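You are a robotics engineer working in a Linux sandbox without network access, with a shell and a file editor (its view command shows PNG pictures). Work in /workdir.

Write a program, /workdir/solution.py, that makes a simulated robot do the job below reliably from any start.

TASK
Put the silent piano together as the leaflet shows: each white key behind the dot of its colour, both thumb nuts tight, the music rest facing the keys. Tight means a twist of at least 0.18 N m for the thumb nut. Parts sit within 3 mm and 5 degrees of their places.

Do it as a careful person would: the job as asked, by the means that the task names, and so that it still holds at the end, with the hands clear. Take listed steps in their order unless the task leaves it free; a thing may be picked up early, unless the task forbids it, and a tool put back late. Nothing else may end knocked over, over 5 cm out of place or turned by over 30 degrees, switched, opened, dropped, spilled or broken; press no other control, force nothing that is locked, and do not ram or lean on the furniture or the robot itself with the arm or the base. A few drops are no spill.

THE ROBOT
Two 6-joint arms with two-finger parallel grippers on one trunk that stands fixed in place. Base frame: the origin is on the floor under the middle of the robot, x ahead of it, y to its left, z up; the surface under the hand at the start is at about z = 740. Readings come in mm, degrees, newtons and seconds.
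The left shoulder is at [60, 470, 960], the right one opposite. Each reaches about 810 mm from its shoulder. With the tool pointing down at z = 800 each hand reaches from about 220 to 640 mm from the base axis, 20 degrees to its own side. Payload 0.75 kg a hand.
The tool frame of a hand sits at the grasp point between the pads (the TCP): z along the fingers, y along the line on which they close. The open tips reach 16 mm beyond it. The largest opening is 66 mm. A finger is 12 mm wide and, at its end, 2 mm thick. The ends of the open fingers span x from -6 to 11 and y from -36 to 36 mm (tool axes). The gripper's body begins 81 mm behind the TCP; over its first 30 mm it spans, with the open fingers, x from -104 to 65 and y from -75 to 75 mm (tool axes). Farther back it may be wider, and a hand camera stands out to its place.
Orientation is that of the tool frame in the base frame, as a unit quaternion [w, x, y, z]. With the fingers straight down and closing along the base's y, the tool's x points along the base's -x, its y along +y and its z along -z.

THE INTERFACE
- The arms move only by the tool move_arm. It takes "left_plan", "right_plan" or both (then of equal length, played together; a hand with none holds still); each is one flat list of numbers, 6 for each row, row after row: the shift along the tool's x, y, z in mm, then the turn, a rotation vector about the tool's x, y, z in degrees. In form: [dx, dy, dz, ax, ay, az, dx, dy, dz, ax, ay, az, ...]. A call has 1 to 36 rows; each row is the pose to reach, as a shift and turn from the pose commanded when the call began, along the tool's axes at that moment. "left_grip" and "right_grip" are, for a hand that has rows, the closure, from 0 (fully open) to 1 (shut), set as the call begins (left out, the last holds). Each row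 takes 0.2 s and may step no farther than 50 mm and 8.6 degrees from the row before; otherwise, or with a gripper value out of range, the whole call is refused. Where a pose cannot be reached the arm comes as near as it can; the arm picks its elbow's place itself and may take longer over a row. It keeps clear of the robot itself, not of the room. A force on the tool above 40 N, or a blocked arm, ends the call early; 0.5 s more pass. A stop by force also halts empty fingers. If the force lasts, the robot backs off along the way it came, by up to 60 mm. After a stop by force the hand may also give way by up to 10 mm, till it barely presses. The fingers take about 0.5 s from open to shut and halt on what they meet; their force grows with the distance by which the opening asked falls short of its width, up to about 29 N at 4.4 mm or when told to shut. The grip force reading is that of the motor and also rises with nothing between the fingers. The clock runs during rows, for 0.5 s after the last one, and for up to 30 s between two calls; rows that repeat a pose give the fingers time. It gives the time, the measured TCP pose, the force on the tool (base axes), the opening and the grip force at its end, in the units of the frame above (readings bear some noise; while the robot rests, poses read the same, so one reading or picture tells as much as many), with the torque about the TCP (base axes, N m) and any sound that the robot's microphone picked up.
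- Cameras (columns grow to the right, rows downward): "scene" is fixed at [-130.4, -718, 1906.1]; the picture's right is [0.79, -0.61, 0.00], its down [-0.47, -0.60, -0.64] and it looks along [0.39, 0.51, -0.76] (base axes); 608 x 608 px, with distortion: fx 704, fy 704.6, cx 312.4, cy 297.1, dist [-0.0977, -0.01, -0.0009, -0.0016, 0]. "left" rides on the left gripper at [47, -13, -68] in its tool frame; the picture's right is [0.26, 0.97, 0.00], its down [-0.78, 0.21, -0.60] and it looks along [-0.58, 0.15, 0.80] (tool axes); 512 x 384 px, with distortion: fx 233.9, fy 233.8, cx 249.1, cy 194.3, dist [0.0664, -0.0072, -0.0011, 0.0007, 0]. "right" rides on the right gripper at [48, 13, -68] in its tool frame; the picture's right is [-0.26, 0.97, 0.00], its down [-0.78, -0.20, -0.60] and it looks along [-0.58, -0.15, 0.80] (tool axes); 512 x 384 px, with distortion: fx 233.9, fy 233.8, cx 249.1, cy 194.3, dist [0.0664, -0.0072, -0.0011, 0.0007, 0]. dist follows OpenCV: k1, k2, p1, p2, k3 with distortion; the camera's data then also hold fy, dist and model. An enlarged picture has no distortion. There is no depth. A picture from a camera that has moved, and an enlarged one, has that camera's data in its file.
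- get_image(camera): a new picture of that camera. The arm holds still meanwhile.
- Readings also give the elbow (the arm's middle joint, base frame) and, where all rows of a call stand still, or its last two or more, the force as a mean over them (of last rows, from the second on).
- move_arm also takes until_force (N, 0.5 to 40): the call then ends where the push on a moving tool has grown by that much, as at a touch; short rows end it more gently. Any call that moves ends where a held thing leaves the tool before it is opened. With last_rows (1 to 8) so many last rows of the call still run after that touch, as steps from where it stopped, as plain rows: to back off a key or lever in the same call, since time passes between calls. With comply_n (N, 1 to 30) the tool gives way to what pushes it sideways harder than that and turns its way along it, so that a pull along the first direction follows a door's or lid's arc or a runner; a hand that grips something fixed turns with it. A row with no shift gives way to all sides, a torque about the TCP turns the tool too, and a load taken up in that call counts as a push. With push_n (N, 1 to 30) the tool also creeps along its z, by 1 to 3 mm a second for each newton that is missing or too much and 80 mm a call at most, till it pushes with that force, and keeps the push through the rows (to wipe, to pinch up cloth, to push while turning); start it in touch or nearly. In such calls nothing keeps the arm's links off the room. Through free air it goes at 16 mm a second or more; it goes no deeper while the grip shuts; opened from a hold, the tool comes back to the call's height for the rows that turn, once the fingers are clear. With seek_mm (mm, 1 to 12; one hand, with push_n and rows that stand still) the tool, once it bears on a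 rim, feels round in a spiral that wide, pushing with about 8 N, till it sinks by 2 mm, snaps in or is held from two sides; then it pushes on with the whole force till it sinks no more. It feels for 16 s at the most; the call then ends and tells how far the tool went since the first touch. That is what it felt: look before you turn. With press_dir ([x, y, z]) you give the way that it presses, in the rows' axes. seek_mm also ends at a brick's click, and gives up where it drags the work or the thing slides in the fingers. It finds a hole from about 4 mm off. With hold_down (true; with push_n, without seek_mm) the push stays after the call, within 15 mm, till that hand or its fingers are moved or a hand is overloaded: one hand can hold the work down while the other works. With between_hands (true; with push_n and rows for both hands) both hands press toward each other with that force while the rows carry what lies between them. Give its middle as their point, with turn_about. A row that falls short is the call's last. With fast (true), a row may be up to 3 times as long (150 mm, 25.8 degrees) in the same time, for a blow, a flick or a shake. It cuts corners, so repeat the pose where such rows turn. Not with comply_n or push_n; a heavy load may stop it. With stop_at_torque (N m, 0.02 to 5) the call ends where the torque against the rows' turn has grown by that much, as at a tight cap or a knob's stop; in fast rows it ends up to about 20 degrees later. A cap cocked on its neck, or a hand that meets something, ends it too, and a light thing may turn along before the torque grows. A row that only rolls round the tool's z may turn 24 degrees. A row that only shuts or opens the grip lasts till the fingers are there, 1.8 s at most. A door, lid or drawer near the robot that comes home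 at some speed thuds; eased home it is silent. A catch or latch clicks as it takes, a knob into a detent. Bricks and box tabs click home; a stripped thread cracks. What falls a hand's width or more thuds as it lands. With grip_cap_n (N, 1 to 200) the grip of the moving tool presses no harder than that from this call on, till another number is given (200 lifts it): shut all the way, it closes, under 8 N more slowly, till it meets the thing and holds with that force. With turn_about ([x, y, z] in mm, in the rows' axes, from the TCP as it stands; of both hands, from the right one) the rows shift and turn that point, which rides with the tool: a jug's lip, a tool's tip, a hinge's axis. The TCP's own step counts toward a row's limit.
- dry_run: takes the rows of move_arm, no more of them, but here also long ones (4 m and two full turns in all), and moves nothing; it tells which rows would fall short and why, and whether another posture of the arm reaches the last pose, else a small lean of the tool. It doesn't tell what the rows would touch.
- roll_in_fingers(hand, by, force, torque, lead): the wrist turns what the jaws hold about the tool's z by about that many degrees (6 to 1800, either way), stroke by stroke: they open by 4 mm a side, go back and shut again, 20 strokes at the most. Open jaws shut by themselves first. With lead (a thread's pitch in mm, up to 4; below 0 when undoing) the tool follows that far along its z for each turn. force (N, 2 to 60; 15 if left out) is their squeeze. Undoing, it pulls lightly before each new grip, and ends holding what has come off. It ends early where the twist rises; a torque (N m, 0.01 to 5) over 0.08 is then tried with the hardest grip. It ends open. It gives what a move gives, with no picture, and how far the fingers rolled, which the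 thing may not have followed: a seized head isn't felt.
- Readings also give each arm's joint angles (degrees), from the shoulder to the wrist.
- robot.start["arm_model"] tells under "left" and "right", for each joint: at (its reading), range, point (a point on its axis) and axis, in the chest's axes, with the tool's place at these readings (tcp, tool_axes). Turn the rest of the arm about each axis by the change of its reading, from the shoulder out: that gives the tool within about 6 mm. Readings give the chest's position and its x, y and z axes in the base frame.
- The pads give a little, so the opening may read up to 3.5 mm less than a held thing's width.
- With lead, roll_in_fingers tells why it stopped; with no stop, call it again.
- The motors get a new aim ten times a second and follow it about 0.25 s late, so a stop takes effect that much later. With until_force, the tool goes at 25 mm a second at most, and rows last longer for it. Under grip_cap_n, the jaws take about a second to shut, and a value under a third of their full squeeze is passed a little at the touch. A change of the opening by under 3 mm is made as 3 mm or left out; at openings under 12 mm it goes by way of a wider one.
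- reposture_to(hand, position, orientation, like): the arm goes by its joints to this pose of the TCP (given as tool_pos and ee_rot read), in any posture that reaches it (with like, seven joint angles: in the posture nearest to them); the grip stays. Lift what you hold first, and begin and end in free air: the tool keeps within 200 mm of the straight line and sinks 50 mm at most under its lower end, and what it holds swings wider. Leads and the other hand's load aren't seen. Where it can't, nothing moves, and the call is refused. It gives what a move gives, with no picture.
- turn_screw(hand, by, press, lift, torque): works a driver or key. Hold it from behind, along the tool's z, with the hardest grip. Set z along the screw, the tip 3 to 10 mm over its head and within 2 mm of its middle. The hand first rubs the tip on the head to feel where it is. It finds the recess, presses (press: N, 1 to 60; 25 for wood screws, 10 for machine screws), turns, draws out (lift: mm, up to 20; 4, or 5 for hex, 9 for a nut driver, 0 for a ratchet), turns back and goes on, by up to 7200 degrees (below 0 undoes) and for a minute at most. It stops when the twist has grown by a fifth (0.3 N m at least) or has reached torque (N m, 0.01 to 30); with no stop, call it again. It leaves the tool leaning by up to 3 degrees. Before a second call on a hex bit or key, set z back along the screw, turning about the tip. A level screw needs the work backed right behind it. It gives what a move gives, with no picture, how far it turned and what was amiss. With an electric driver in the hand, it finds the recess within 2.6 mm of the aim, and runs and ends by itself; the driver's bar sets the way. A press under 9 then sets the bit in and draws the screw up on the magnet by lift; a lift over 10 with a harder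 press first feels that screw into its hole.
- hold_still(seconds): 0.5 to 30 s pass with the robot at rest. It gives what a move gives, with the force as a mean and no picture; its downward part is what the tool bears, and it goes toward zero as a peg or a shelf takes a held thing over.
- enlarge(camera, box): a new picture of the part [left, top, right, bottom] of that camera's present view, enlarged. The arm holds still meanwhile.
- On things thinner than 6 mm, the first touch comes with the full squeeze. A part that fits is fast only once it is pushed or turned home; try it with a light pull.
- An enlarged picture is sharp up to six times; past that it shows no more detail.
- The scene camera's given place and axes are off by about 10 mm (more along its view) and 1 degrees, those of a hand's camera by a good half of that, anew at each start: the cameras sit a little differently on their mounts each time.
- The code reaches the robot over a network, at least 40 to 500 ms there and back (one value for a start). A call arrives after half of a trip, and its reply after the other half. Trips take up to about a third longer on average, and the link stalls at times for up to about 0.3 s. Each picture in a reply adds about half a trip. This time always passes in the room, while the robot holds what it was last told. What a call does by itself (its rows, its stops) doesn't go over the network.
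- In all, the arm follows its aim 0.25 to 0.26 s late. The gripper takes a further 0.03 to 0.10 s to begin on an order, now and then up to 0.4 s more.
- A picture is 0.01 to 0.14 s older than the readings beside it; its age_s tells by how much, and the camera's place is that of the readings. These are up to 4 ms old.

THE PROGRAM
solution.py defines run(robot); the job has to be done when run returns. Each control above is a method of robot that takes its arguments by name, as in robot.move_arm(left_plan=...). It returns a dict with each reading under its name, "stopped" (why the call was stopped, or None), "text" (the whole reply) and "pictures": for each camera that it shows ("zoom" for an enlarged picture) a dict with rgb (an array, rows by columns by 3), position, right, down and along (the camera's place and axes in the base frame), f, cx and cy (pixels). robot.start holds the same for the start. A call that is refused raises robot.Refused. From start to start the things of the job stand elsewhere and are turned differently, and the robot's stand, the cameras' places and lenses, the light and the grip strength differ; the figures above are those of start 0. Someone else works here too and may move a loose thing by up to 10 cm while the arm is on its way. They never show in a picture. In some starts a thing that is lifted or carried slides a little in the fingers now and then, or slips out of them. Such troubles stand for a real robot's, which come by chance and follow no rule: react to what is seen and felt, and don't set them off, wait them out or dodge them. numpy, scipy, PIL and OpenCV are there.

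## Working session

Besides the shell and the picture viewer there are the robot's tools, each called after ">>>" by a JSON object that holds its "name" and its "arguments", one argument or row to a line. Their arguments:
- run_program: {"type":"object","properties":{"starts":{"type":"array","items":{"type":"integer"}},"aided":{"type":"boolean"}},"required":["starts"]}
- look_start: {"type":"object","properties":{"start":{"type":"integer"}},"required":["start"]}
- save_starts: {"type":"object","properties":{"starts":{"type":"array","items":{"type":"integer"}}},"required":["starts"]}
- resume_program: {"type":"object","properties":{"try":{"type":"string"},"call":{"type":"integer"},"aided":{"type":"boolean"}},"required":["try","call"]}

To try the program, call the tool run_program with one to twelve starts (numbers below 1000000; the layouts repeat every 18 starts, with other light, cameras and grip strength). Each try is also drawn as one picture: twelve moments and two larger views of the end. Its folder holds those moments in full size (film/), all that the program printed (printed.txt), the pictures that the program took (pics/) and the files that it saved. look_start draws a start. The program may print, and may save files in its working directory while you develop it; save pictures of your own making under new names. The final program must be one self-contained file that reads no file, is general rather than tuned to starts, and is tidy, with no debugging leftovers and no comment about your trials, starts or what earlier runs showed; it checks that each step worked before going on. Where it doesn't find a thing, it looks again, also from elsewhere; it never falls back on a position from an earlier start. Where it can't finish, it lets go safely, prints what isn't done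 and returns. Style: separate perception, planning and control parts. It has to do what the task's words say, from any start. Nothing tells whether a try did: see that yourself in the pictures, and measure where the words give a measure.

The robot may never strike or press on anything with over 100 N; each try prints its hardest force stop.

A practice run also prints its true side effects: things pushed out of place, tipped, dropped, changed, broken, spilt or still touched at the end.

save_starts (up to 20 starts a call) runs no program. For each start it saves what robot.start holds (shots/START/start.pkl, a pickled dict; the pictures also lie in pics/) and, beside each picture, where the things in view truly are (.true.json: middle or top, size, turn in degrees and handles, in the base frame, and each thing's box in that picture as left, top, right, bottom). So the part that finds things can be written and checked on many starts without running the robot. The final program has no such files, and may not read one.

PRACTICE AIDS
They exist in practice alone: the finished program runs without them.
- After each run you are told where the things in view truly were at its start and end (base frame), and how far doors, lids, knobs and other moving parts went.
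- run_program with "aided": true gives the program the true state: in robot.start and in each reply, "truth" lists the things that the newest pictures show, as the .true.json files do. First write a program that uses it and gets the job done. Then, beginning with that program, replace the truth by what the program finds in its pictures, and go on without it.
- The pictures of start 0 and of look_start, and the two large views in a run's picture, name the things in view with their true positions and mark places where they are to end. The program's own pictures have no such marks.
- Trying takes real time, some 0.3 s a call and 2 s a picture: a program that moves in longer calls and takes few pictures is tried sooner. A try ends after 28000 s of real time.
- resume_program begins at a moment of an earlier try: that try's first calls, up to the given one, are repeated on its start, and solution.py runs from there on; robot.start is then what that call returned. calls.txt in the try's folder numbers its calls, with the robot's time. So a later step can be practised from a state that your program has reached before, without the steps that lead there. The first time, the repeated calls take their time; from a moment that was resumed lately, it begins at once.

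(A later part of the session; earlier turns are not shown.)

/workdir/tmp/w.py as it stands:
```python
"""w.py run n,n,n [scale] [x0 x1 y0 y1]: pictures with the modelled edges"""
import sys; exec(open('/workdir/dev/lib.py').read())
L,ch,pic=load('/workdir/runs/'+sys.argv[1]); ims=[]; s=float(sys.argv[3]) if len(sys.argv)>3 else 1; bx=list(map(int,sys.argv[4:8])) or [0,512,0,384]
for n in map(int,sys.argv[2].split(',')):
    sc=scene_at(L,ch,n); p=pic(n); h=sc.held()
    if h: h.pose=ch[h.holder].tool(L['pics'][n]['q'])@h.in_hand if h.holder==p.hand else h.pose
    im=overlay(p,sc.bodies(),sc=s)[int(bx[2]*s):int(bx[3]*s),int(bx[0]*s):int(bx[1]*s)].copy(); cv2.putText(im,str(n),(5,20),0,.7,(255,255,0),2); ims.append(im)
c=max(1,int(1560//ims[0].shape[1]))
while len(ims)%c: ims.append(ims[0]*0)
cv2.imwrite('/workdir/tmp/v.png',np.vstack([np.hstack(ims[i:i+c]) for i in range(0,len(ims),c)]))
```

```bash
cd /workdir && cat src/f_moves.py
```

```text
# ======================================================================
# Planning: which hand takes which part how, and where it puts it
# ======================================================================

Hold = namedtuple("Hold", "hand grasp hold cost")
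Pick = namedtuple("Pick", "part hand grasp cost spot")
Delivery = namedtuple("Delivery", "pose seat lift")
Exchange = namedtuple("Exchange", "pose hand grasp cost")
Slide = namedtuple("Slide", "goal hand grasp cost")
HOVER = 36.0
STANDOFF = 110.0
LEAST_STROKE = 60
NUT_CLEAR = NUT_SIZE + 20
RELAY_COST = 1.5
TRIES_PER_HOLD = 3


def strain(chain, tools, margin=3.0):
    """How hard tool poses, and those just above them, are to reach: 0 at ease, infinite out of reach."""
    q = chain.joints(np.stack([tools, raised(tools, HOVER)]))
    stretch = np.maximum(52 - q[..., 2], 0) / 20
    cramp = np.maximum(14 - np.minimum(q - chain.LOW, chain.HIGH - q)[..., [0, 1, 3, 4, 5]], 0) / 12
    cost = stretch ** 2 + (cramp ** 2).sum(-1)
    return np.where((chain.slack(q) > margin) & (q[..., 2] > 19 + 2 * margin), cost, np.inf).max(0)


def stroke_range(chain, relief, axis, hold):
    """How far (degrees) a hand that holds a nut can swing about its upright `axis`, clockwise and back."""
    limits = []
    for sign in (-1, 1):
        angles = sign * np.arange(0.0, 330.0, 5.0)
        tools = np.stack([axis @ turn("z", angle) @ hold for angle in angles])
        q, room = chain.joints(raised(tools, 8)), relief.room(tools, hand_points(round(NUT_CLEAR))[1])
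        good = (chain.slack(q) > 2) & (q[:, 2] > min(26, q[0, 2] - 4)) & (room > min(6, room[0] - 1))
        good[1:] &= np.abs(np.diff(q, axis=0)).max(1) < 20
        limits.append(angles[max(np.argmin(np.r_[good, False]) - 1, 0)])
    return limits


class Planner:
    """Chooses grasps and places for the scene as it stands."""

    SPOTS = np.stack([shift(x, y, TABLE_Z) @ turn("z", yaw) for x, y, yaw
                      in grid(np.arange(225.0, 620, 26), np.arange(-420.0, 421, 28), np.arange(0.0, 360, 30))])
    BESIDE_BED = np.stack([turn("z", side) @ shift(x, y) @ turn("z", yaw) for side, x, y, yaw
                           in grid((0, 180), np.arange(-160.0, 161, 20), np.arange(156.0, 200, 5), (0, 90, 180, 270))])

    MEETINGS = np.stack([shift(x, y, TABLE_Z + z) @ turn("z", yaw) @ turn("x", roll) for x, y, z, yaw, roll
                         in grid((290, 340, 390, 440), (-110, 0, 110), (100, 140, 180), (-20, 0, 20, 160, 180, 200), range(0, 360, 15))])

    def __init__(self, scene):
        self.scene, self.chains, self.relief = scene, scene.chains, Relief(scene)
        self.known_takers = {}

    def seating(self, part, hand, grasp, hold, margin=3.0):
        """The best way to seat a part that is held so, and its cost."""
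        options = [(np.inf, None)]
        for seat in self.scene.open_seats(part) if grasp.exact else ():
            goals = seat.poses(self.scene.bed.pose)
            tools = raised(goals, min(seat.depth, 12)) @ hold
            costs = strain(self.chains[hand], tools, margin) + grasp.cost
            lifts = np.maximum(2.0 - self.relief.hand_room(goals @ hold, grasp.release), 0.0)
            costs[lifts > max(seat.depth - 5 - margin, 4 - margin)] = np.inf
            if part.kind == "nut":
                steps = LEAST_STROKE // 15
                costs = np.max([np.roll(costs, step) for step in range(steps + 1)], axis=0)
                roll = self.chains[hand].joints(tools)[:, 5]
                costs = costs + np.nan_to_num(roll + 170) / 600 + 2.5 * bool(grasp.tilt)
                costs[~(np.roll(roll, steps) > roll)] = np.inf
            best = costs.argmin()
            options.append((costs[best], Delivery(goals[best], seat, lifts[best])))
        return min(options, key=lambda option: option[0])

    def takers(self, part):
        """The hands and grasps that can seat a part, with their costs."""
        if (part.kind, part.note) not in self.known_takers:
            costs, takers = {}, []
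            for hand, grasp in product(HANDS, [grasp for grasp in part.grasps if grasp.exact]):
                key = (hand, grasp.tilt if part.kind == "nut" else grasp)
                if key not in costs:
                    costs[key] = self.seating(part, hand, grasp, grasp.hold)[0]
                takers.append(Hold(hand, grasp, grasp.hold, costs[key] + self.scene.misfits[hand, grasp]))
            self.known_takers[part.kind, part.note] = [taker for taker in takers if taker.cost < np.inf]
        return self.known_takers[part.kind, part.note]

    def givers(self, part, without=()):
        """The hands and grasps that can lift a part from where it lies, with their costs."""
        relief = Relief(self.scene, without=[part, *without])
        facing = {grasp: part.pose[2, :3] @ grasp.outward for grasp in part.grasps if not (grasp.rescue and part.flat())}
        grasps = [grasp for grasp in facing if facing[grasp] > 0.6 and relief.hand_room(grasp.tool(part.pose), grasp.opening) > 1]
        givers = (Hold(hand, grasp, grasp.hold, strain(self.chains[hand], grasp.tool(part.pose)) + 0.3 * grasp.cost
                       + 4 * (1 - facing[grasp]) + part.failures[hand, grasp]) for hand, grasp in product(HANDS, grasps))
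        return [giver for giver in givers if giver.cost < np.inf]

    def direct(self, part):
        """The best way to take a part straight to its seat."""
        seating = {(taker.hand, taker.grasp): taker.cost for taker in self.takers(part)}
        picks = [Pick(part, hand, grasp, cost + seating.get((hand, grasp), np.inf), None)
                 for hand, grasp, _, cost in self.givers(part)]
        return min(picks, key=lambda pick: pick.cost, default=Pick(part, None, None, np.inf, None))

    def free_spots(self, part, relief):
        """Where on the table a part could lie, and what each place costs."""
        base = underside(part.shape)
        base = np.c_[base, np.ones(len(base))][base[:, 2] < 1]
        spots = np.concatenate([self.SPOTS, level(self.scene.bed.pose) @ self.BESIDE_BED])
        spots = self.SPOTS[::1 if part.holder else 12] if part.kind == "nut" else spots
        spots = spots[self.scene.table.from_edge(spots @ np.r_[part.shape.middle, 1]) > 20]
        spots = spots[self.scene.table.from_edge(base @ np.swapaxes(spots, 1, 2)).min(1) > 6]
        spots = spots[relief.room(spots, base[:, :3]) > -1]
        middles = (spots @ np.r_[part.shape.middle, 1])[:, :3]
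        tight = relief.room(spots, base[:, :3] + 8 * np.sign(base[:, :3] - part.shape.middle) * (1, 1, 0)) < -1
        costs = np.linalg.norm(middles - part.pose[:3, 3], axis=1) / 600 + 15 / self.scene.table.from_edge(middles) + 0.5 * tight
        for shape, T in self.scene.berths() if part.kind != "rest" else ():
            costs += shape.contains((base @ np.swapaxes(inverse(T) @ spots, 1, 2))[..., :3], 15).any(1)
        return spots, costs + sum(3.0 * (np.linalg.norm(middles - spot, axis=1) < 90) for spot in self.scene.bad_spots)

    def relay(self, part, givers, without=(), reserved=(), takers=None):
        """The best spot on the table for one of the `givers` to leave a part for a hand that can seat it."""
        relief, takers = Relief(self.scene, [part, *without], reserved), takers or self.takers(part)
        spots, costs = self.free_spots(part, relief)
        best = Pick(part, None, None, np.inf, None)
        if not (givers and takers and len(spots)):
            return best
        give, take = (np.array([strain(self.chains[way.hand], spots @ way.hold) + way.cost for way in ways])
                      for ways in (givers, takers))

        def cheapest(ways, prices, spot, margin):
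            free = (k for k in np.argsort(prices)[:np.isfinite(prices).sum()]
                    if relief.hand_room(spot @ ways[k].hold, ways[k].grasp.opening + margin) > 1)
            return next(((ways[k], prices[k]) for k in free), (None, np.inf))

        bounds = costs + give.min(0) + take.min(0)
        for index in np.argsort(bounds):
            if bounds[index] >= best.cost - 0.1:
                break
            giver, price = cheapest(givers, give[:, index], spots[index], 0)
            cost = costs[index] + price + cheapest(takers, take[:, index], spots[index], 6)[1]
            if cost < best.cost:
                best = Pick(part, giver.hand, giver.grasp, cost, spots[index])
        return best

    def uncover(self, part):
        """The move that clears away a neighbour which keeps every hand from a part."""
        others = [other for other in self.scene.parts if other.kind in STEPS and other.loose() and other is not part]
        for other in sorted(others, key=lambda other: gap(other.pose, part.pose)[0])[:4]:
            if self.givers(part, [other]):
                pick = self.relay(other, self.givers(other), reserved=[(part.shape.padded(90, 90), part.pose)])
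                if pick.spot is not None:
                    return pick
        raise Trouble(f"no hand can get at the {part.name}")

    def make_room(self, part):
        """The move that clears away what keeps a part from being taken or passed on."""
        if not self.givers(part):
            return self.uncover(part)
        for kinds in (("nut",), ("nut", "rail"), STEPS):
            movable = [other for other in self.scene.parts if other.kind in kinds and other.loose() and other is not part]
            wish = self.relay(part, self.givers(part), movable)
            if wish.spot is not None:
                room = part.shape.padded(22, 10)
                outline = apply(wish.spot, underside(room))
                for other in sorted(movable, key=lambda other: -other.covers(outline, 10).sum())[:2]:
                    pick = self.relay(other, self.givers(other), reserved=[(room, wish.spot)])
                    if pick.spot is not None and other.covers(outline, 10).any():
                        return pick
        raise Trouble(f"no hand can get the {part.name} to its place")

    def next_pick(self, parts):
        """The part to fetch next, if need be only to pass it on by way of the table."""
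        parts = sorted(parts, key=lambda part: abs(part.pose[1, 3]))
        best = min(map(self.direct, parts), key=lambda pick: pick.cost)
        for part in parts:
            toll = RELAY_COST * (1 + part.relays)
            if best.cost > min((taker.cost for taker in self.takers(part)), default=np.inf) + toll:
                pick = self.relay(part, self.givers(part))
                if pick.cost + toll < best.cost:
                    return pick
        return best if best.cost < np.inf else self.make_room(parts[0])

    def rescue(self, part):
        """The best way to take up a part that has fallen over or onto something."""
        best = Pick(part, None, None, np.inf, None)
        for giver in sorted(self.givers(part), key=lambda giver: giver.cost + giver.grasp.quarter_turns)[:12]:
            cost = giver.cost + (self.exchange(part, giver).cost if giver.grasp.quarter_turns else 0.5 * giver.grasp.exact)
            if cost < best.cost:
                best = Pick(part, giver.hand, giver.grasp, cost, None)
        return best

    def inspection(self, part):
        """The hand and the grasp that come most easily over a part that is on its pins."""
        ways = [Hold(hand, grasp, grasp.hold, strain(self.chains[hand], grasp.tool(part.pose)) + grasp.cost)
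                for hand, grasp in product(HANDS, part.grasps) if grasp.exact and self.relief.hand_room(grasp.tool(part.pose, 14), 0) > 0]
        return min(ways, key=lambda way: way.cost, default=Hold(None, None, None, np.inf))

    def drag(self, part):
        """How a fingertip can drag a part that no grasp reaches: the hand, its pose on the part, and the shift."""
        relief, outline = Relief(self.scene, without=[part]), underside(part.shape)
        moves = np.stack([apply(turn("z", heading), (30, 0, 0)) for heading in range(0, 360, 30)])
        places = apply(part.pose, outline) + moves[:, None]
        crowding = np.minimum(relief.wide[relief.cells(places)], 30).mean(1) + 30 * (self.scene.table.from_edge(places).min(1) < 10)
        move = moves[np.argsort(crowding)[part.relays % 3]]
        tools = {grasp: part.pose @ part.touch(grasp) for grasp in part.grasps if part.pose[2, :3] @ grasp.outward > 0.6}
        costs = {(hand, grasp): strain(self.chains[hand], np.stack([tool, pose(move) @ tool])).max() + abs(grasp.tilt) / 30
                 + part.failures[hand, grasp] for hand, (grasp, tool) in product(HANDS, tools.items())
                 if relief.hand_room(np.stack([tool, pose(move) @ tool]), 0).min() > -2}
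        if min(costs.values(), default=np.inf) == np.inf:
            raise Trouble(f"no hand can get at the {part.name}")
        hand, grasp = min(costs, key=costs.get)
        part.failures[hand, grasp] += 1
        return hand, tools[grasp], move

    def exchange(self, part, giver):
        """Where and how the other hand can take a part over, from a face that is nearer to its top."""
        hand, best = HANDS[1 - HANDS.index(giver.hand)], Exchange(None, None, None, np.inf)
        poses = self.MEETINGS @ part.lies[0].pose
        costs = (poses[:, 2, 3] - TABLE_Z) / 200

        def effort(hand, grasp, hold):
            chain, tools = self.chains[hand], poses @ hold
            drawn_back = poses @ pose(STANDOFF * grasp.outward) @ hold
            outboard = np.sign(chain.shoulder[1]) * (poses[:, 1, :3] @ grasp.outward)
            able = (outboard > 0.4) & (chain.slack(chain.joints(drawn_back)) > 3)
            able[able] = self.relief.room(tools[able], hand_bulk()) > 20
            return np.where(able, strain(chain, tools), np.inf)

        costs = costs + effort(giver.hand, giver.grasp, giver.hold)
        costs[self.relief.room(poses, underside(part.shape)) < 30] = np.inf
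        poses, costs = poses[costs < np.inf], costs[costs < np.inf]
        prices = {grasp: grasp.cost + 3 * grasp.quarter_turns + part.failures[hand, grasp] for grasp in part.grasps
                  if grasp.quarter_turns < giver.grasp.quarter_turns and (grasp.rescue or part.kind == "rest")}
        for grasp in sorted(prices, key=prices.get) if len(poses) else ():
            if prices[grasp] + costs.min() < best.cost and hands_apart(giver.hold, grasp.hold):
                totals = costs + prices[grasp] + effort(hand, grasp, grasp.hold)
                if totals.min() < best.cost:
                    best = Exchange(poses[totals.argmin()], hand, grasp, totals.min())
        return best

    def delivery(self, part, due):
        """Where the held part goes: to its seat if that is `due` and the hand can get it there, else to the table."""
        hold = Hold(part.holder, part.grasp, inverse(part.in_hand), 0.0)
        cost, delivery = self.seating(part, *hold[:3], margin=0.0)
        if due and cost < np.inf and part.misses < TRIES_PER_HOLD:
            return delivery
        landing, takers = part.grasp.landing, None
        if not stands_flat(raised(landing, TABLE_Z)):
            takers = [Hold(hand, grasp, landing @ grasp.hold, grasp.cost) for hand, grasp in product(HANDS, part.grasps)
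                      if grasp.rescue and landing[2, :3] @ grasp.outward > 0.7]
        hold = hold._replace(hold=landing @ hold.hold)
        spot = self.relay(part, [hold], takers=takers).spot
        if spot is None and not stands_flat(part.last_pose):
            spot = self.relay(part, [hold], takers=[hold]).spot
        return Delivery(part.last_pose if spot is None else spot @ landing, None, 0.0)


class SlidePlanner(Planner):
    """Plans how the bed is slid over the table by its rail: within easy reach for the nuts, and back again."""

    MOVES = np.array([move for move in grid(np.arange(-180.0, 1, 15), np.arange(-330.0, 331, 15), [0]) if np.linalg.norm(move) > 25])
    CENTRE = np.array([0.0, 10.0])
    EASY_ELBOW, AT_HOME = 62.0, 22.0

    def __init__(self, scene):
        super().__init__(scene)
        self.start, self.rail = level(scene.bed.pose), scene.rail
        self.loose = [part for part in scene.parts if part.loose() and part is not scene.bed]
        self.fixed = Relief(scene, without=[scene.bed, *self.loose])

    def in_the_way(self, goal):
        """The loose parts that the bed would meet; None if it would meet anything else or leave the table."""
        rim = underside(self.scene.bed.shape.padded(8, 8))
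        points = np.concatenate([apply(T, rim[rim[:, 2] < 1]) for T in stations(self.start, goal, 15)])
        points = points[~self.scene.bed.covers(points, 10)]
        if (self.fixed.near[self.fixed.cells(points)] > 1).any() or (self.scene.table.from_edge(points) < -20).any():
            return None
        return [part for part in self.loose if part.covers(points, 8).any()]

    def handle(self, goal):
        """The hold on the rail that is within reach all the way and twists the bed the least."""
        push = unit((inverse(self.start) @ goal)[:2, 3])
        slides = [Slide(goal, None, None, np.inf)]
        for hand, grasp in product(HANDS, [grasp for grasp in self.rail.grasps if grasp.exact]):
            hold = self.rail.seat.pose @ grasp.hold
            tools, lever = np.stack([self.start, goal]) @ hold, apply(hold @ PAD, (0, 0, 0))[:2] - self.CENTRE
            cost = strain(self.chains[hand], tools).max() + abs(grasp.tilt - 10) / 50 + self.rail.failures[hand, grasp] \
                + abs(lever[0] * push[1] - lever[1] * push[0]) / 40 + (lever[0] / 90) ** 2 - lever @ push / 400
            if cost < slides[-1].cost and np.ptp(self.chains[hand].joints(tools), axis=0).max() < 90 \
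                    and min(self.relief.hand_room(tools[0], grasp.opening), self.fixed.hand_room(tools[1], grasp.opening)) > 1:
                slides.append(Slide(goal, hand, grasp, cost))
        return slides[-1]

    def clear_way(self, part, goal):
        """How a loose part can be laid aside, out of the bed's way and near the hand that the bed goes to."""
        hand = min(HANDS, key=lambda hand: np.linalg.norm(self.chains[hand].shoulder - goal[:3, 3]))
        upright = [Hold(hand, grasp, grasp.hold, 0.0) for grasp in part.grasps if grasp.exact and grasp.tilt == 0]
        reserved = [(self.scene.bed.shape.padded(24, 24), T) for T in stations(self.start, goal, 40)]
        return self.relay(part, self.givers(part), reserved=reserved, takers=upright if part.kind == "nut" else None)

    def best(self, goals, costs, worst):
        """The slide to the cheapest goal or, before that, the pick that clears its way; None if none costs under `worst`."""
        best, costs = None, costs + np.linalg.norm(goals[:, :3, 3] - self.start[:3, 3], axis=1) / 120
        for index in np.argsort(costs)[:60]:
            blockers = self.in_the_way(goals[index]) if costs[index] < worst - 0.2 else None
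            cost = np.inf if blockers is None else costs[index] + sum(0.7 + 0.5 * part.relays for part in blockers)
            slide = self.handle(goals[index]) if cost < worst - 0.2 else None
            if slide and cost + slide.cost / 2 < worst - 0.2:
                plan = self.clear_way(blockers[0], slide.goal) if blockers else slide
                best, worst = (plan, cost + slide.cost / 2) if plan.hand else (best, worst)
        return best

    def toward_hands(self, nuts):
        """What brings the open studs near enough for an upright hand; None if one of them is that near."""
        goals = pose(np.vstack([np.zeros(3), self.MOVES])) @ self.start
        tools = np.stack([goals @ seat.pose @ nuts[0].grasps[0].hold for seat in self.scene.open_seats(nuts[0])])
        givers, costs = [self.givers(nut) for nut in nuts], []
        for hand in HANDS:
            fetching = [min([RELAY_COST] + [way.cost + way.grasp.cost for way in ways if way.hand == hand]) for ways in givers]
            stretch = (np.maximum(self.EASY_ELBOW - np.nan_to_num(self.chains[hand].joints(tools)[..., 2]), 0) / 7) ** 2
            if stretch[:, 0].min() + min(fetching) < 1.5 or not any(givers):
                return None
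            costs.append(np.minimum(stretch, 9.0).sum(0) + sum(fetching))
        costs = np.min(costs, axis=0)
        usable = [index for index in np.nonzero(costs < costs[0] - 0.4)[0] if self.in_the_way(goals[index]) is not None]
        return self.best(goals[usable], costs[usable], costs[0] + 1.5)

    def homeward(self, home):
        """What brings the bed back to where it stood, or just short of that; None if it is there."""
        if gap(self.start, home)[0] < 1.7 * self.AT_HOME:
            return None
        offsets = grid((-self.AT_HOME, -self.AT_HOME / 2), (-self.AT_HOME / 2, 0, self.AT_HOME / 2), [0])
        return self.best(pose(offsets) @ home, np.abs(offsets[:, 1]) / 50, np.inf)
```

```bash
cd /workdir && cat src/e_plan.py; sed -n '/^Grasp\|^class Grasp/,$p' src/b_parts.py
```

```text
# ======================================================================
# Planning: clearances, routes and views
# ======================================================================

def underside(shape):
    """Points all over a shape's bounding box, leaving out its inside."""
    axes = [np.linspace(low, high, int((high - low) / 12) + 2) for low, high in zip(shape.low, shape.high)]
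    points = grid(*axes)
    return points[np.isclose(np.abs(points - shape.middle), shape.extent).sum(1) >= 2]


class Relief:
    """The heights of everything on the table, to check clearances against."""

    ORIGIN, SIZE = np.array([100.0, -850.0]), (900, 1700)
    ARM_FOOT = ((125, 25.0), (80, 250.0))
    TRUNK_FRONT, TRUNK_HEIGHT = 178, 92.0

    def __init__(self, scene, without=(), reserved=()):
        self.table = scene.table
        heights = np.zeros(self.SIZE, np.float32)
        bodies = [(part.shape, T) for part, T in scene.obstacles() if part not in without]
        tops = [apply(T, solid.corners()) for shape, T in [*bodies, *reserved] for solid in shape.solids]
        for corners in sorted(tops, key=lambda corners: corners[:, 2].max()):
            outline = cv2.convexHull(np.round(8 * (corners[:, 1::-1] - self.ORIGIN[::-1])).astype(np.int32))
            cv2.fillConvexPoly(heights, outline, float(corners[:, 2].max() - TABLE_Z), shift=3)
        for chain in scene.chains.values():
            for radius, height in self.ARM_FOOT:
                cv2.circle(heights, np.round(chain.shoulder[1::-1] - self.ORIGIN[::-1]).astype(int).tolist(), radius, height, -1)
        trunk = heights[:self.TRUNK_FRONT - int(self.ORIGIN[0])]
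        trunk[:] = np.maximum(trunk, self.TRUNK_HEIGHT)
        if self.table is not None:
            heights = np.maximum(heights, cv2.resize(self.table.heights, self.SIZE[::-1]))
        self.near = cv2.dilate(heights, np.ones((5, 5), np.uint8))
        self.wide = cv2.dilate(heights, np.ones((15, 15), np.uint8))

    def cells(self, points):
        cells = np.clip(points[..., :2] - self.ORIGIN + 0.5, 0, np.array(self.SIZE) - 1).astype(int)
        return cells[..., 0], cells[..., 1]

    def draped(self, shape, near):
        """Batches of poses, around `near`, of a shape that rests on other things like a rod along its x."""
        places = grid(*[np.arange(-135.0, 136, 3)] * 2)
        places = places[np.linalg.norm(places, axis=1) < 136] + near[:2, 3]
        rear, front = (np.linspace(0, end, 10)[1:] for end in (shape.low[0], shape.high[0]))
        for yaw in np.radians(yaw_of(near) + np.arange(-75, 76, 3)):
            along, across = np.array([[np.cos(yaw), np.sin(yaw), 0], [-np.sin(yaw), np.cos(yaw), 0]])
            behind, ahead = (self.wide[self.cells(places[:, None] + side[:, None] * along[:2])] for side in (rear, front))
            slopes = (ahead[:, None] - behind[..., None]) / (front - rear[:, None])
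            heights = (behind[..., None] - slopes * rear[:, None]).reshape(len(places), -1)
            rows = np.nonzero((heights.max(1) > 1) & (heights.max(1) < 90))[0]
            chords = heights[rows].argmax(1)
            x = unit(along + slopes.reshape(len(places), -1)[rows, chords, None] * UP)
            yield pose(np.c_[places[rows], TABLE_Z + heights[rows, chords]], np.stack([x, across + 0 * x, np.cross(x, across)], -1))

    def room(self, poses, points, wide=True):
        """For each pose, how far the lowest of the points stays above what is under it."""
        world = points @ np.swapaxes(poses[..., :3, :3], -1, -2) + poses[..., None, :3, 3]
        return (world[..., 2] - TABLE_Z - (self.wide if wide else self.near)[self.cells(world)]).min(-1)

    def hand_room(self, tools, opening):
        """Height to spare under a hand that works close to things."""
        ends, others = hand_points(round(opening))
        return np.minimum(self.room(tools, ends, wide=False), self.room(tools, others) - 5)


def straight(chain, start, goal, step=8.0):
    """Joint angles along the straight way between two tool poses."""
    distance, angle = gap(start, goal)
    count = int(max(distance / step, angle / 3)) + 1
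    return chain.joints(np.stack([between(start, goal, k / count) for k in range(1, count + 1)]))


def swings(chain, start, goal):
    """Ways between two postures: first one that turns about the vertical, then the joints' own."""
    count = int(np.abs((goal - start) * (2, 2, 2, 1, 1, 1)).max() / 4) + 2
    fractions = np.linspace(0, 1, count + 1)[1:]
    A, B = chain.tool(start), chain.tool(goal)
    by_joints = goal[0] - start[0] - goal[5] + start[5]
    heading = by_joints + wrap(yaw_of(B @ turn("z", 90)) - yaw_of(A @ turn("z", 90)) - by_joints)
    wrists = [(T @ shift(z=-chain.HAND))[:3, 3] for T in (A, B)]
    ends = [pose(rotation=T[:3, :3]) for T in (A, turn("z", -heading) @ B)]
    yield chain.joints(np.stack([pose(wrists[0] + f * (wrists[1] - wrists[0])) @ turn("z", f * heading)
                                 @ between(*ends, f) @ shift(z=chain.HAND) for f in fractions]))
    yield start + fractions[:, None] * (goal - start)


def bent_inland(chain, table, way, load, margin):
    """A way bent away from the table's near edge, so that the middle half of a load keeps `margin` mm inside it."""
    tools, ahead = np.stack([chain.tool(q) for q in way]), np.array([1.0, 0.0, 0.0])
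    core = load.shape.middle + 0.42 * load.shape.extent * grid((-1, 1), (-1, 1), [0])
    places = np.stack([apply(T @ load.in_hand, core) for T in tools])
    here, beyond = (table.from_edge(places + distance * ahead).min(1) for distance in (0, 120))
    lack = np.convolve(np.pad(np.maximum(np.minimum(margin, beyond) - here, 0), 2, "edge"), np.ones(5) / 5, "valid")
    steps = np.arange(len(way))
    lack = np.minimum(lack, 25 * np.minimum(steps + 1, steps[::-1]))
    return chain.joints(pose(np.outer(lack, ahead)) @ tools) if lack.max() > 5 else way


def route(chain, relief, start, goal, opening, load=None, margin=None):
    """A free way from one posture to another: up, across as low as will do, and down.

    `load` is the held part, which has to stay over the table, if it can by a `margin`. Returns the joint angles, or None.
    """
    points = np.concatenate(hand_points(round(opening)))
    if load is not None:
        points = np.concatenate([points, apply(load.in_hand, underside(load.shape))])
    ends = [chain.tool(start), chain.tool(goal)]

    def across(a, b):
        for way in swings(chain, a, b):
            way = bent_inland(chain, relief.table, way, load, margin) if margin and chain.slack(way).min() > -2 else way
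            if chain.slack(way).min() > -2 and np.abs(np.diff(way, axis=0)).max() < 30:
                tools = np.stack([chain.tool(q) for q in way])
                if relief.room(tools, points).min() > 12 and (load is None or over_table(tools)):
                    return way

    def over_table(tools):
        inland = relief.table.from_edge((tools @ load.in_hand @ np.r_[load.shape.middle, 1])[:, :3])
        return inland.min() >= min(inland[0], inland[-1], 50) - 8

    lifts = [max(0.0, 18 - relief.room(T, points)) for T in ends]
    levels = [T[2, 3] + min(lift, 90.0) for T, lift in zip(ends, lifts)]
    for extra in (0, 15, 35, 60, 90, 130):
        tops = [chain.hoisted(T, max(level, min(levels) + extra) - T[2, 3]) for T, level in zip(ends, levels)]
        up = np.clip(straight(chain, ends[0], tops[0]), chain.LOW - 1, chain.HIGH + 1)
        a, b, down = up[-1], chain.joints(tops[1]), straight(chain, tops[1], ends[1])
        if min(chain.slack(np.vstack([up, down, b]))) < -2:
            break
        stops = [[]] if extra < 60 or margin else [[]] + [[q] for q in detours(chain, a, b)]
        for stop in stops:
            legs = [across(*leg) for leg in zip([a] + stop, stop + [b])]
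            if all(leg is not None for leg in legs):
                return np.vstack([up, *legs, down])
    return None


def detours(chain, start, goal):
    """Postures beside the way between two others."""
    middles = (chain.tool(q) for q in ((start + goal) / 2, 0.8 * start + 0.2 * goal, 0.2 * start + 0.8 * goal))
    postures = [chain.joints(shift(x, 0, z) @ middle) for middle in middles
                for x, z in ((-60, 0), (60, 0), (-130, 20), (0, 80), (-100, 100))]
    return [q for q in postures if chain.slack(q) > 0]


class Views:
    """A stock of postures, high over the near half of the table, from which a hand can look."""

    def __init__(self, chain, side):
        rng = np.random.default_rng(0)
        draws = rng.uniform((220, -60, 890, -180, -10, -25), (440, 640, 1080, 180, 50, 25), (4000, 6))
        tools = np.stack([pointing((x, side * y, z), *angles) for x, y, z, *angles in draws])
        postures = chain.joints(tools)
        usable = (chain.slack(postures) > 6) & (postures[:, 2] > 28) & (np.abs(postures[:, 3]) < 70)
        self.chain, self.postures, self.tools = chain, postures[usable], tools[usable]

    def sight(self, lens, points, farthest):
        """Which points each posture would show, through the lens of an earlier picture."""
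        shown = []
        for cameras in np.array_split(self.tools @ self.chain.camera_in_tool(), 20):
            offsets = points - cameras[:, None, :3, 3]
            distances = np.linalg.norm(offsets, axis=2)
            shown.append(lens.shows(lens.project(offsets @ cameras[:, :3, :3]), 12)
                         & (distances < farthest) & (-offsets[..., 2] > 0.66 * distances))
        return np.concatenate(shown)

    def travel(self, q):
        return np.abs((self.postures - q) * (2, 2, 2, 1, 1, 1)).max(1)

    def worth(self, lens, points, interest, q):
        """How much of interest each posture would show, for the way there from `q`."""
        far, near = (self.sight(lens, points, farthest) @ np.float32(interest) for farthest in (480, 340))
        return (far + 0.4 * near) / (1 + self.travel(q) / 1500)
class Grasp:
    """A way to hold a part: `hold` is the tool's pose in the part's axes. Only an `exact` one serves to seat it.

    The tips' place and the angles are given in `frame`, whose z points out of the face that the hand comes from.
    A part that is held from its side or bottom goes to the other hand, unless it can be laid down as in `landing`.
    """

    def __init__(self, tips, yaw, tilt, width, cost, pad=PAD, exact=True, frame=None, landing=None):
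        hold = pointing(tips, yaw, tilt) @ inverse(pad)
        hold[2, 3] += tips[2] - apply(hold @ PAD, [(-4.7, 0, 0), (4.7, 0, 0)])[:, 2].min()
        self.rescue, frame = frame is not None, shift() if frame is None else frame
        self.hold, self.outward, self.landing = frame @ hold, frame[:3, 2], shift() if landing is None else landing
        self.quarter_turns = round(lean_of(frame) / 90) if landing is None else 0
        self.tilt, self.width, self.cost, self.exact = tilt, width, cost, exact
        self.opening, self.release = max(width + 13, 24.0), max(width + 7, 16.0)

    def tool(self, T, back=0.0):
        """The tool's pose for a part at T, drawn back from it by so much."""
        return T @ pose(back * self.outward) @ self.hold


def rescue_grasps(middle, width, height, sides=(0, 90, 180, 270)):
    """Holds from all sides on a fallen part, at a cross-section whose `middle` has x along the part."""
    grasps, outboard = [], middle[:3, 0] @ middle[:3, 3]
    for side, yaw, tilt in product(sides, (0, 180), (-25, 0, 18, 33)):
        across, deep = (height, width) if side % 180 else (width, height)
        cost = abs(tilt - 10) / 50 + max(outboard * (-1 if yaw else 1) - 30, 0) / 40
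        grasps += [Grasp((0, 0, deep / 2 - bite), yaw, tilt, across, cost + 2 * (bite < 6), exact=False, frame=middle @ turn("x", side))
                   for bite in (min(deep - 4, 12), 5.5)]
    return grasps


def key_rescues(sections):
    return [grasp for y, width, height in sections
            for grasp in rescue_grasps(shift(0, y, height / 2) @ turn("z", 90), width, height)]


def key_grasps(width, height, stations, blind_cost):
    """Holds across a key. One costs more if the hand's camera has no hole in view, by which to notice a slip."""
    grasps = []
    for y, yaw, tilt in product(stations, (90, -90), (-25, -12, 0, 12, 22, 30, 38)):
        blind = not any(15 < (hole - y) * np.sign(yaw) < 53 for hole in (0, PIN_PITCH))
        cost = abs(y - 38) / 80 + abs(tilt - 20) / 50 + 0.4 * (yaw < 0) + blind_cost * blind
        grasps.append(Grasp((0, y, height), yaw, tilt, width, cost))
    return grasps


def white_key_grasps(note):
    head = [Grasp((head_offset(note), -100, 8.5), yaw, tilt, 22.5, 3.5) for yaw in (90, -90) for tilt in (-25, 0, 22, 35)]
    return key_grasps(stem_width(note), 8.5, (-68, -52, -36, -20, 28, 38, 54, 92), 1.0) + head \
        + key_rescues([(y, stem_width(note), KEY_HEIGHT) for y in (-65, -35, 20, 50, 90)])


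@lru_cache
def black_key_grasps():
    return key_grasps(12.4, 9.5, (-72, -52, -36, -20, 28, 38, 54, 92), 2.5) \
        + key_rescues([(y, 12.4, 26.0 if y < 0 else KEY_HEIGHT) for y in (-62, -28, 22, 55, 92)])


def rail_grasps():
    by_peg = [Grasp((x, 0, RAIL_HEIGHT + 1.5), yaw, tilt, 6.0, 4.0, exact=False)
              for x in (-PEG_X, PEG_X) for yaw in (90, -90) for tilt in (-12, 0, 12)]
    fallen = [grasp for x in (-88, -25, 25, 88) for grasp in rescue_grasps(shift(x, 0, RAIL_HEIGHT / 2), 28.0, RAIL_HEIGHT)]
    return by_peg + fallen + [Grasp((x, 0, 3.0), yaw, tilt, 28.0, (x / 50) ** 2 + abs(tilt - 15) / 50)
                     for x in range(-80, 81, 20) for yaw in (0, 180) for tilt in (-25, -12, 0, 12, 22, 30, 38)]


def rest_grasps():
    by_ledge = [grasp for x in (-62, -30, 30, 62) for grasp in rescue_grasps(shift(x, 2, 5), 28.0, 10.0, [90])]
    return by_ledge + [Grasp((x, 13, 66), yaw, tilt, 5.0, abs(x) / 50 + abs(tilt - 32) / 50)
            for x in (-55, -28, 0, 28, 55) for yaw in (0, 180) for tilt in (-30, -15, 0, 15, 30, 42, 52)]


def nut_rescues():
    """Holds across a fallen nut's rim by which one hand can lay it down a quarter turn nearer to upright."""
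    grasps = []
    for side, (slant, height), yaw in product(range(0, 360, 30), ((45, 9.5), (90, 9.0), (135, 4.5)), (0, 180)):
        axes = shift(z=height) @ turn("z", side)
        landing = shift() if slant == 45 else shift(z=NUT_SIZE / 2) @ turn("y", -90) @ inverse(axes)
        grasps.append(Grasp((0, 0, -4.5), yaw, -4, NUT_SIZE, 12.0 * (slant > 45), exact=False,
                            frame=axes @ turn("y", slant), landing=landing))
    return grasps


@lru_cache
def nut_grasps():
    """An upright hand has the nut on its roll axis; a leaning one has it across the middle of the pads."""
    return [Grasp((0, 0, 3.5), yaw, -tilt, NUT_SIZE, tilt / 6 + bool(tilt), PAD @ shift(z=-2) if tilt else shift(z=15.5))
            for yaw in range(0, 360, 30) for tilt in (0, 8, 14, 20, 26, 32, 37)] + nut_rescues()
```

```bash
cd /workdir && awk '/SEATED key rail/{f=1} f' runs/025_start71/notes.txt | grep -v "ease\|haul\|twist\|feel\|on_stud\|bed pic\|grip " | cut -c1-175 | head -60; python3 tmp/w.py 025_start83 160,161,162 1.0
```

```text
[492 1076] SEATED key rail
[492 1076] FETCH thumb nut right 0,4,4/0 yaw90 cost 0.5 at [ 334.71 -166.48] relay to [ 485. -392.]
[494 1084]   confirm thumb nut pic 151 [ 0.25 -0.39  0.02  0.   -0.   -0.  ] 53/1.00
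[498 1090]   hold pic 152 [ 0.19 -0.47 -0.05  0.1   0.03  0.01] 36/0.97
[498 1090] SET DOWN thumb nut [ 485. -392.]
[499 1094] move_arm stopped in row 10 (right hand): the held thing left the tool; the commanded pose is now the measured one ['stopped in row 10 (right hand): the held thing l
[499 1094] TROUBLE in set_down the right arm was stopped in row 10 (right hand): the held thing left the tool; the commanded pose is now the measured one
[499 1094] RECOVER
[504 1102]   find_again thumb nut pic 153 (array([ 398., -281.,  753.]), array([0., 1., 0.])) 6/0.21 0/0.00 23/0.88 22/0.85 19/0.60 27/0.90 14/0.40 1/0.04 9/0.33 0/0.00 18/0.3
[504 1102] look right pic 153 doubt 0.40 missing []
[504 1102] FETCH thumb nut right -0,-4,9/-4 yaw-90 rescue[0. 1. 0.] cost 3.6 at [ 397.87 -280.57] 
[506 1109]   confirm thumb nut pic 154 [ 0.46 -0.81 -0.71 -1.36 -1.05 -0.2 ] 54/0.78 23/0.43 24/0.45 22/0.42 23/0.43 25/0.47 24/0.45 24/0.45 30/0.44 27/0.40 10/0.19 6/0.13 15/
[510 1116]   hold pic 155 [-0.12 -0.13  0.31  0.18 -0.02  0.01] 43/0.98
[510 1116] SET DOWN thumb nut [ 399.21 -275.5 ]
[515 1128]   confirm thumb nut pic 156 [-10.2    0.74  -0.21  -0.1    0.15  -0.02] 1/0.01 16/0.32 19/0.40 19/0.40 20/0.42 16/0.33 19/0.40 19/0.40 25/0.44 22/0.37 8/0.15 2/0.05
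[515 1128] FETCH thumb nut right -0,-3,7/-4 yaw90 rescue[0. 1. 1.] cost 1.2 at [ 393.84 -285.15] 
[518 1137]   confirm thumb nut pic 157 [ 0.85  0.05 -0.17  0.    0.01  0.04] 76/0.97 31/0.51 30/0.49 26/0.44 27/0.44 28/0.47 30/0.49 27/0.46 43/0.46 27/0.35 21/0.27 20/0.29 14
[522 1145]   hold pic 158 [ 0.  0.  0. -0. -0.  0.] 20/0.56 28/0.67 27/0.66 27/0.66 19/0.53 6/0.17 28/0.67 27/0.66 28/0.67
[522 1145] SET DOWN thumb nut [ 407. -280.]
[528 1160]   confirm thumb nut pic 159 [ 0.39 -0.48 -0.11 -0.   -0.   -0.  ] 57/0.95
[528 1160] FETCH thumb nut right 0,4,4/0 yaw90 cost 0.4 at [ 405.22 -280.65] relay to [ 589. -392.]
[530 1168]   confirm thumb nut pic 160 [-0.17  0.32  0.25 -0.01  0.    0.  ] 53/1.00
[534 1174]   hold pic 161 [ 0.3   0.18 -0.44 -0.04  0.04  0.02] 35/0.95
[534 1174] SET DOWN thumb nut [ 589. -392.]
[540 1189]   confirm thumb nut pic 162 [-1.56  0.38 -0.14  0.   -0.01  0.  ] 49/1.00
[540 1189] FETCH thumb nut right -3,2,4/0 yaw150 cost 3.1 at [ 355.47 -270.32] relay to [ 303. -420.]
[542 1196]   confirm thumb nut pic 163 [ 0.31 -0.01 -0.02 -0.   -0.    0.  ] 54/1.00
[546 1202]   hold pic 164 [ 0.43 -0.02 -0.04 -0.03  0.    0.01] 35/0.95
[546 1202] SET DOWN thumb nut [ 303. -420.]
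[547 1206] move_arm stopped in row 9 (right hand): the held thing left the tool; the commanded pose is now the measured one ['heard: thud, thud, thud', 'stopped in row 9 (righ
[547 1206] TROUBLE in set_down the right arm was stopped in row 9 (right hand): the held thing left the tool; the commanded pose is now the measured one
[547 1206] RECOVER
[552 1214]   find_again thumb nut pic 165 None 0/0.00 0/0.00 0/0.00 0/0.00 0/0.00 0/0.00 6/0.19 1/0.04 0/0.00 0/0.00 0/0.00 0/0.00 0/0.00 0/0.00 5/0.21 0/0.00
[552 1214] look right pic 165 doubt 0.40 missing ['thumb']
[554 1224]   find_again thumb nut pic 166 None 0/0.00 0/0.00 0/0.00 0/0.00 0/0.00 0/0.00 0/0.00 0/0.00
[554 1224] look right pic 166 doubt 0.40 missing ['thumb']
[556 1231]   find_again thumb nut pic 167 None 0/0.00 0/0.00 0/0.00 2/0.08 0/0.00 0/0.00 4/0.20 0/0.00 0/0.00 0/0.00 0/0.00 0/0.00 0/0.00 0/0.00 0/0.00 0/0.00
[556 1231] look right pic 167 doubt 0.40 missing ['thumb']
[558 1241]   find_again thumb nut pic 168 None 0/0.00 0/0.00 0/0.00 0/0.00 0/0.00 0/0.00 0/0.00 0/0.00 0/0.00 0/0.00 0/0.00 0/0.00 0/0.00 0/0.00 0/0.00 3/0.10
[558 1241] look right pic 168 doubt 0.40 missing ['thumb']
[561 1252]   find_again thumb nut pic 169 None 0/0.00 0/0.00 0/0.00 0/0.00 0/0.00 0/0.00 0/0.00 0/0.00
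[561 1252] look left pic 169 doubt 0.49 missing ['thumb']
[564 1264]   find_again thumb nut pic 170 None 0/0.00 0/0.00 8/0.36 0/0.00 0/0.00 0/0.00 0/0.00 10/0.44 0/0.00 0/0.00 8/0.38 0/0.00 0/0.00 0/0.00 6/0.23 9/0.36
[564 1264] look right pic 170 doubt 0.40 missing ['thumb']
[564 1264] SLIDE right 20,0,6/38 yaw180 [529.73 -57.91] -89.1 -> [ 409.73 -192.91] -89.1
[573 1290]   tow True
[577 1294]   slid [ 413.28 -182.22] -93.2
[577 1294] FETCH thumb nut right 2,3,4/0 yaw60 cost 0.0 at [ 587.05 -392.6 ] 
[579 1300]   confirm thumb nut pic 173 [ 1.05  0.01 -0.19  0.   -0.   -0.  ] 53/1.00
[583 1306]   hold pic 174 [ 0.34  0.03 -0.57  0.18 -0.05  0.01] 36/0.97
[583 1306] INSERT thumb nut [109.  43.  57.] lift 0.0 q [  26.   28.  100.   -2.   50. -150.]
[586 1318]   hold pic 175 [ 0.09 -0.12 -0.08  0.    0.02  0.01] 37/1.00
[586 1318]   offsets [-0.51  0.9  25.92]
[589 1324]   hold pic 176 [ 0.04 -0.03  0.01  0.    0.01  0.  ] 36/0.97
[589 1324]   offsets [ 0.19 -0.6  10.43]
[589 1324] SCREW start stroke 300.0 end -297.5 tilt 0
[591 1326]   hold pic 177 [ 0.06  0.03 -0.04 -0.05  0.03  0.  ] 35/0.97
[591 1326]   on stud [ 0.14 -0.57  6.86]
[685 1477] move_arm stopped in row 6 (right hand): the torque grew by the amount asked; the commanded pose is now the measured one ['stopped in row 6 (right hand): the torque 
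[700 1495] SEATED thumb nut
```

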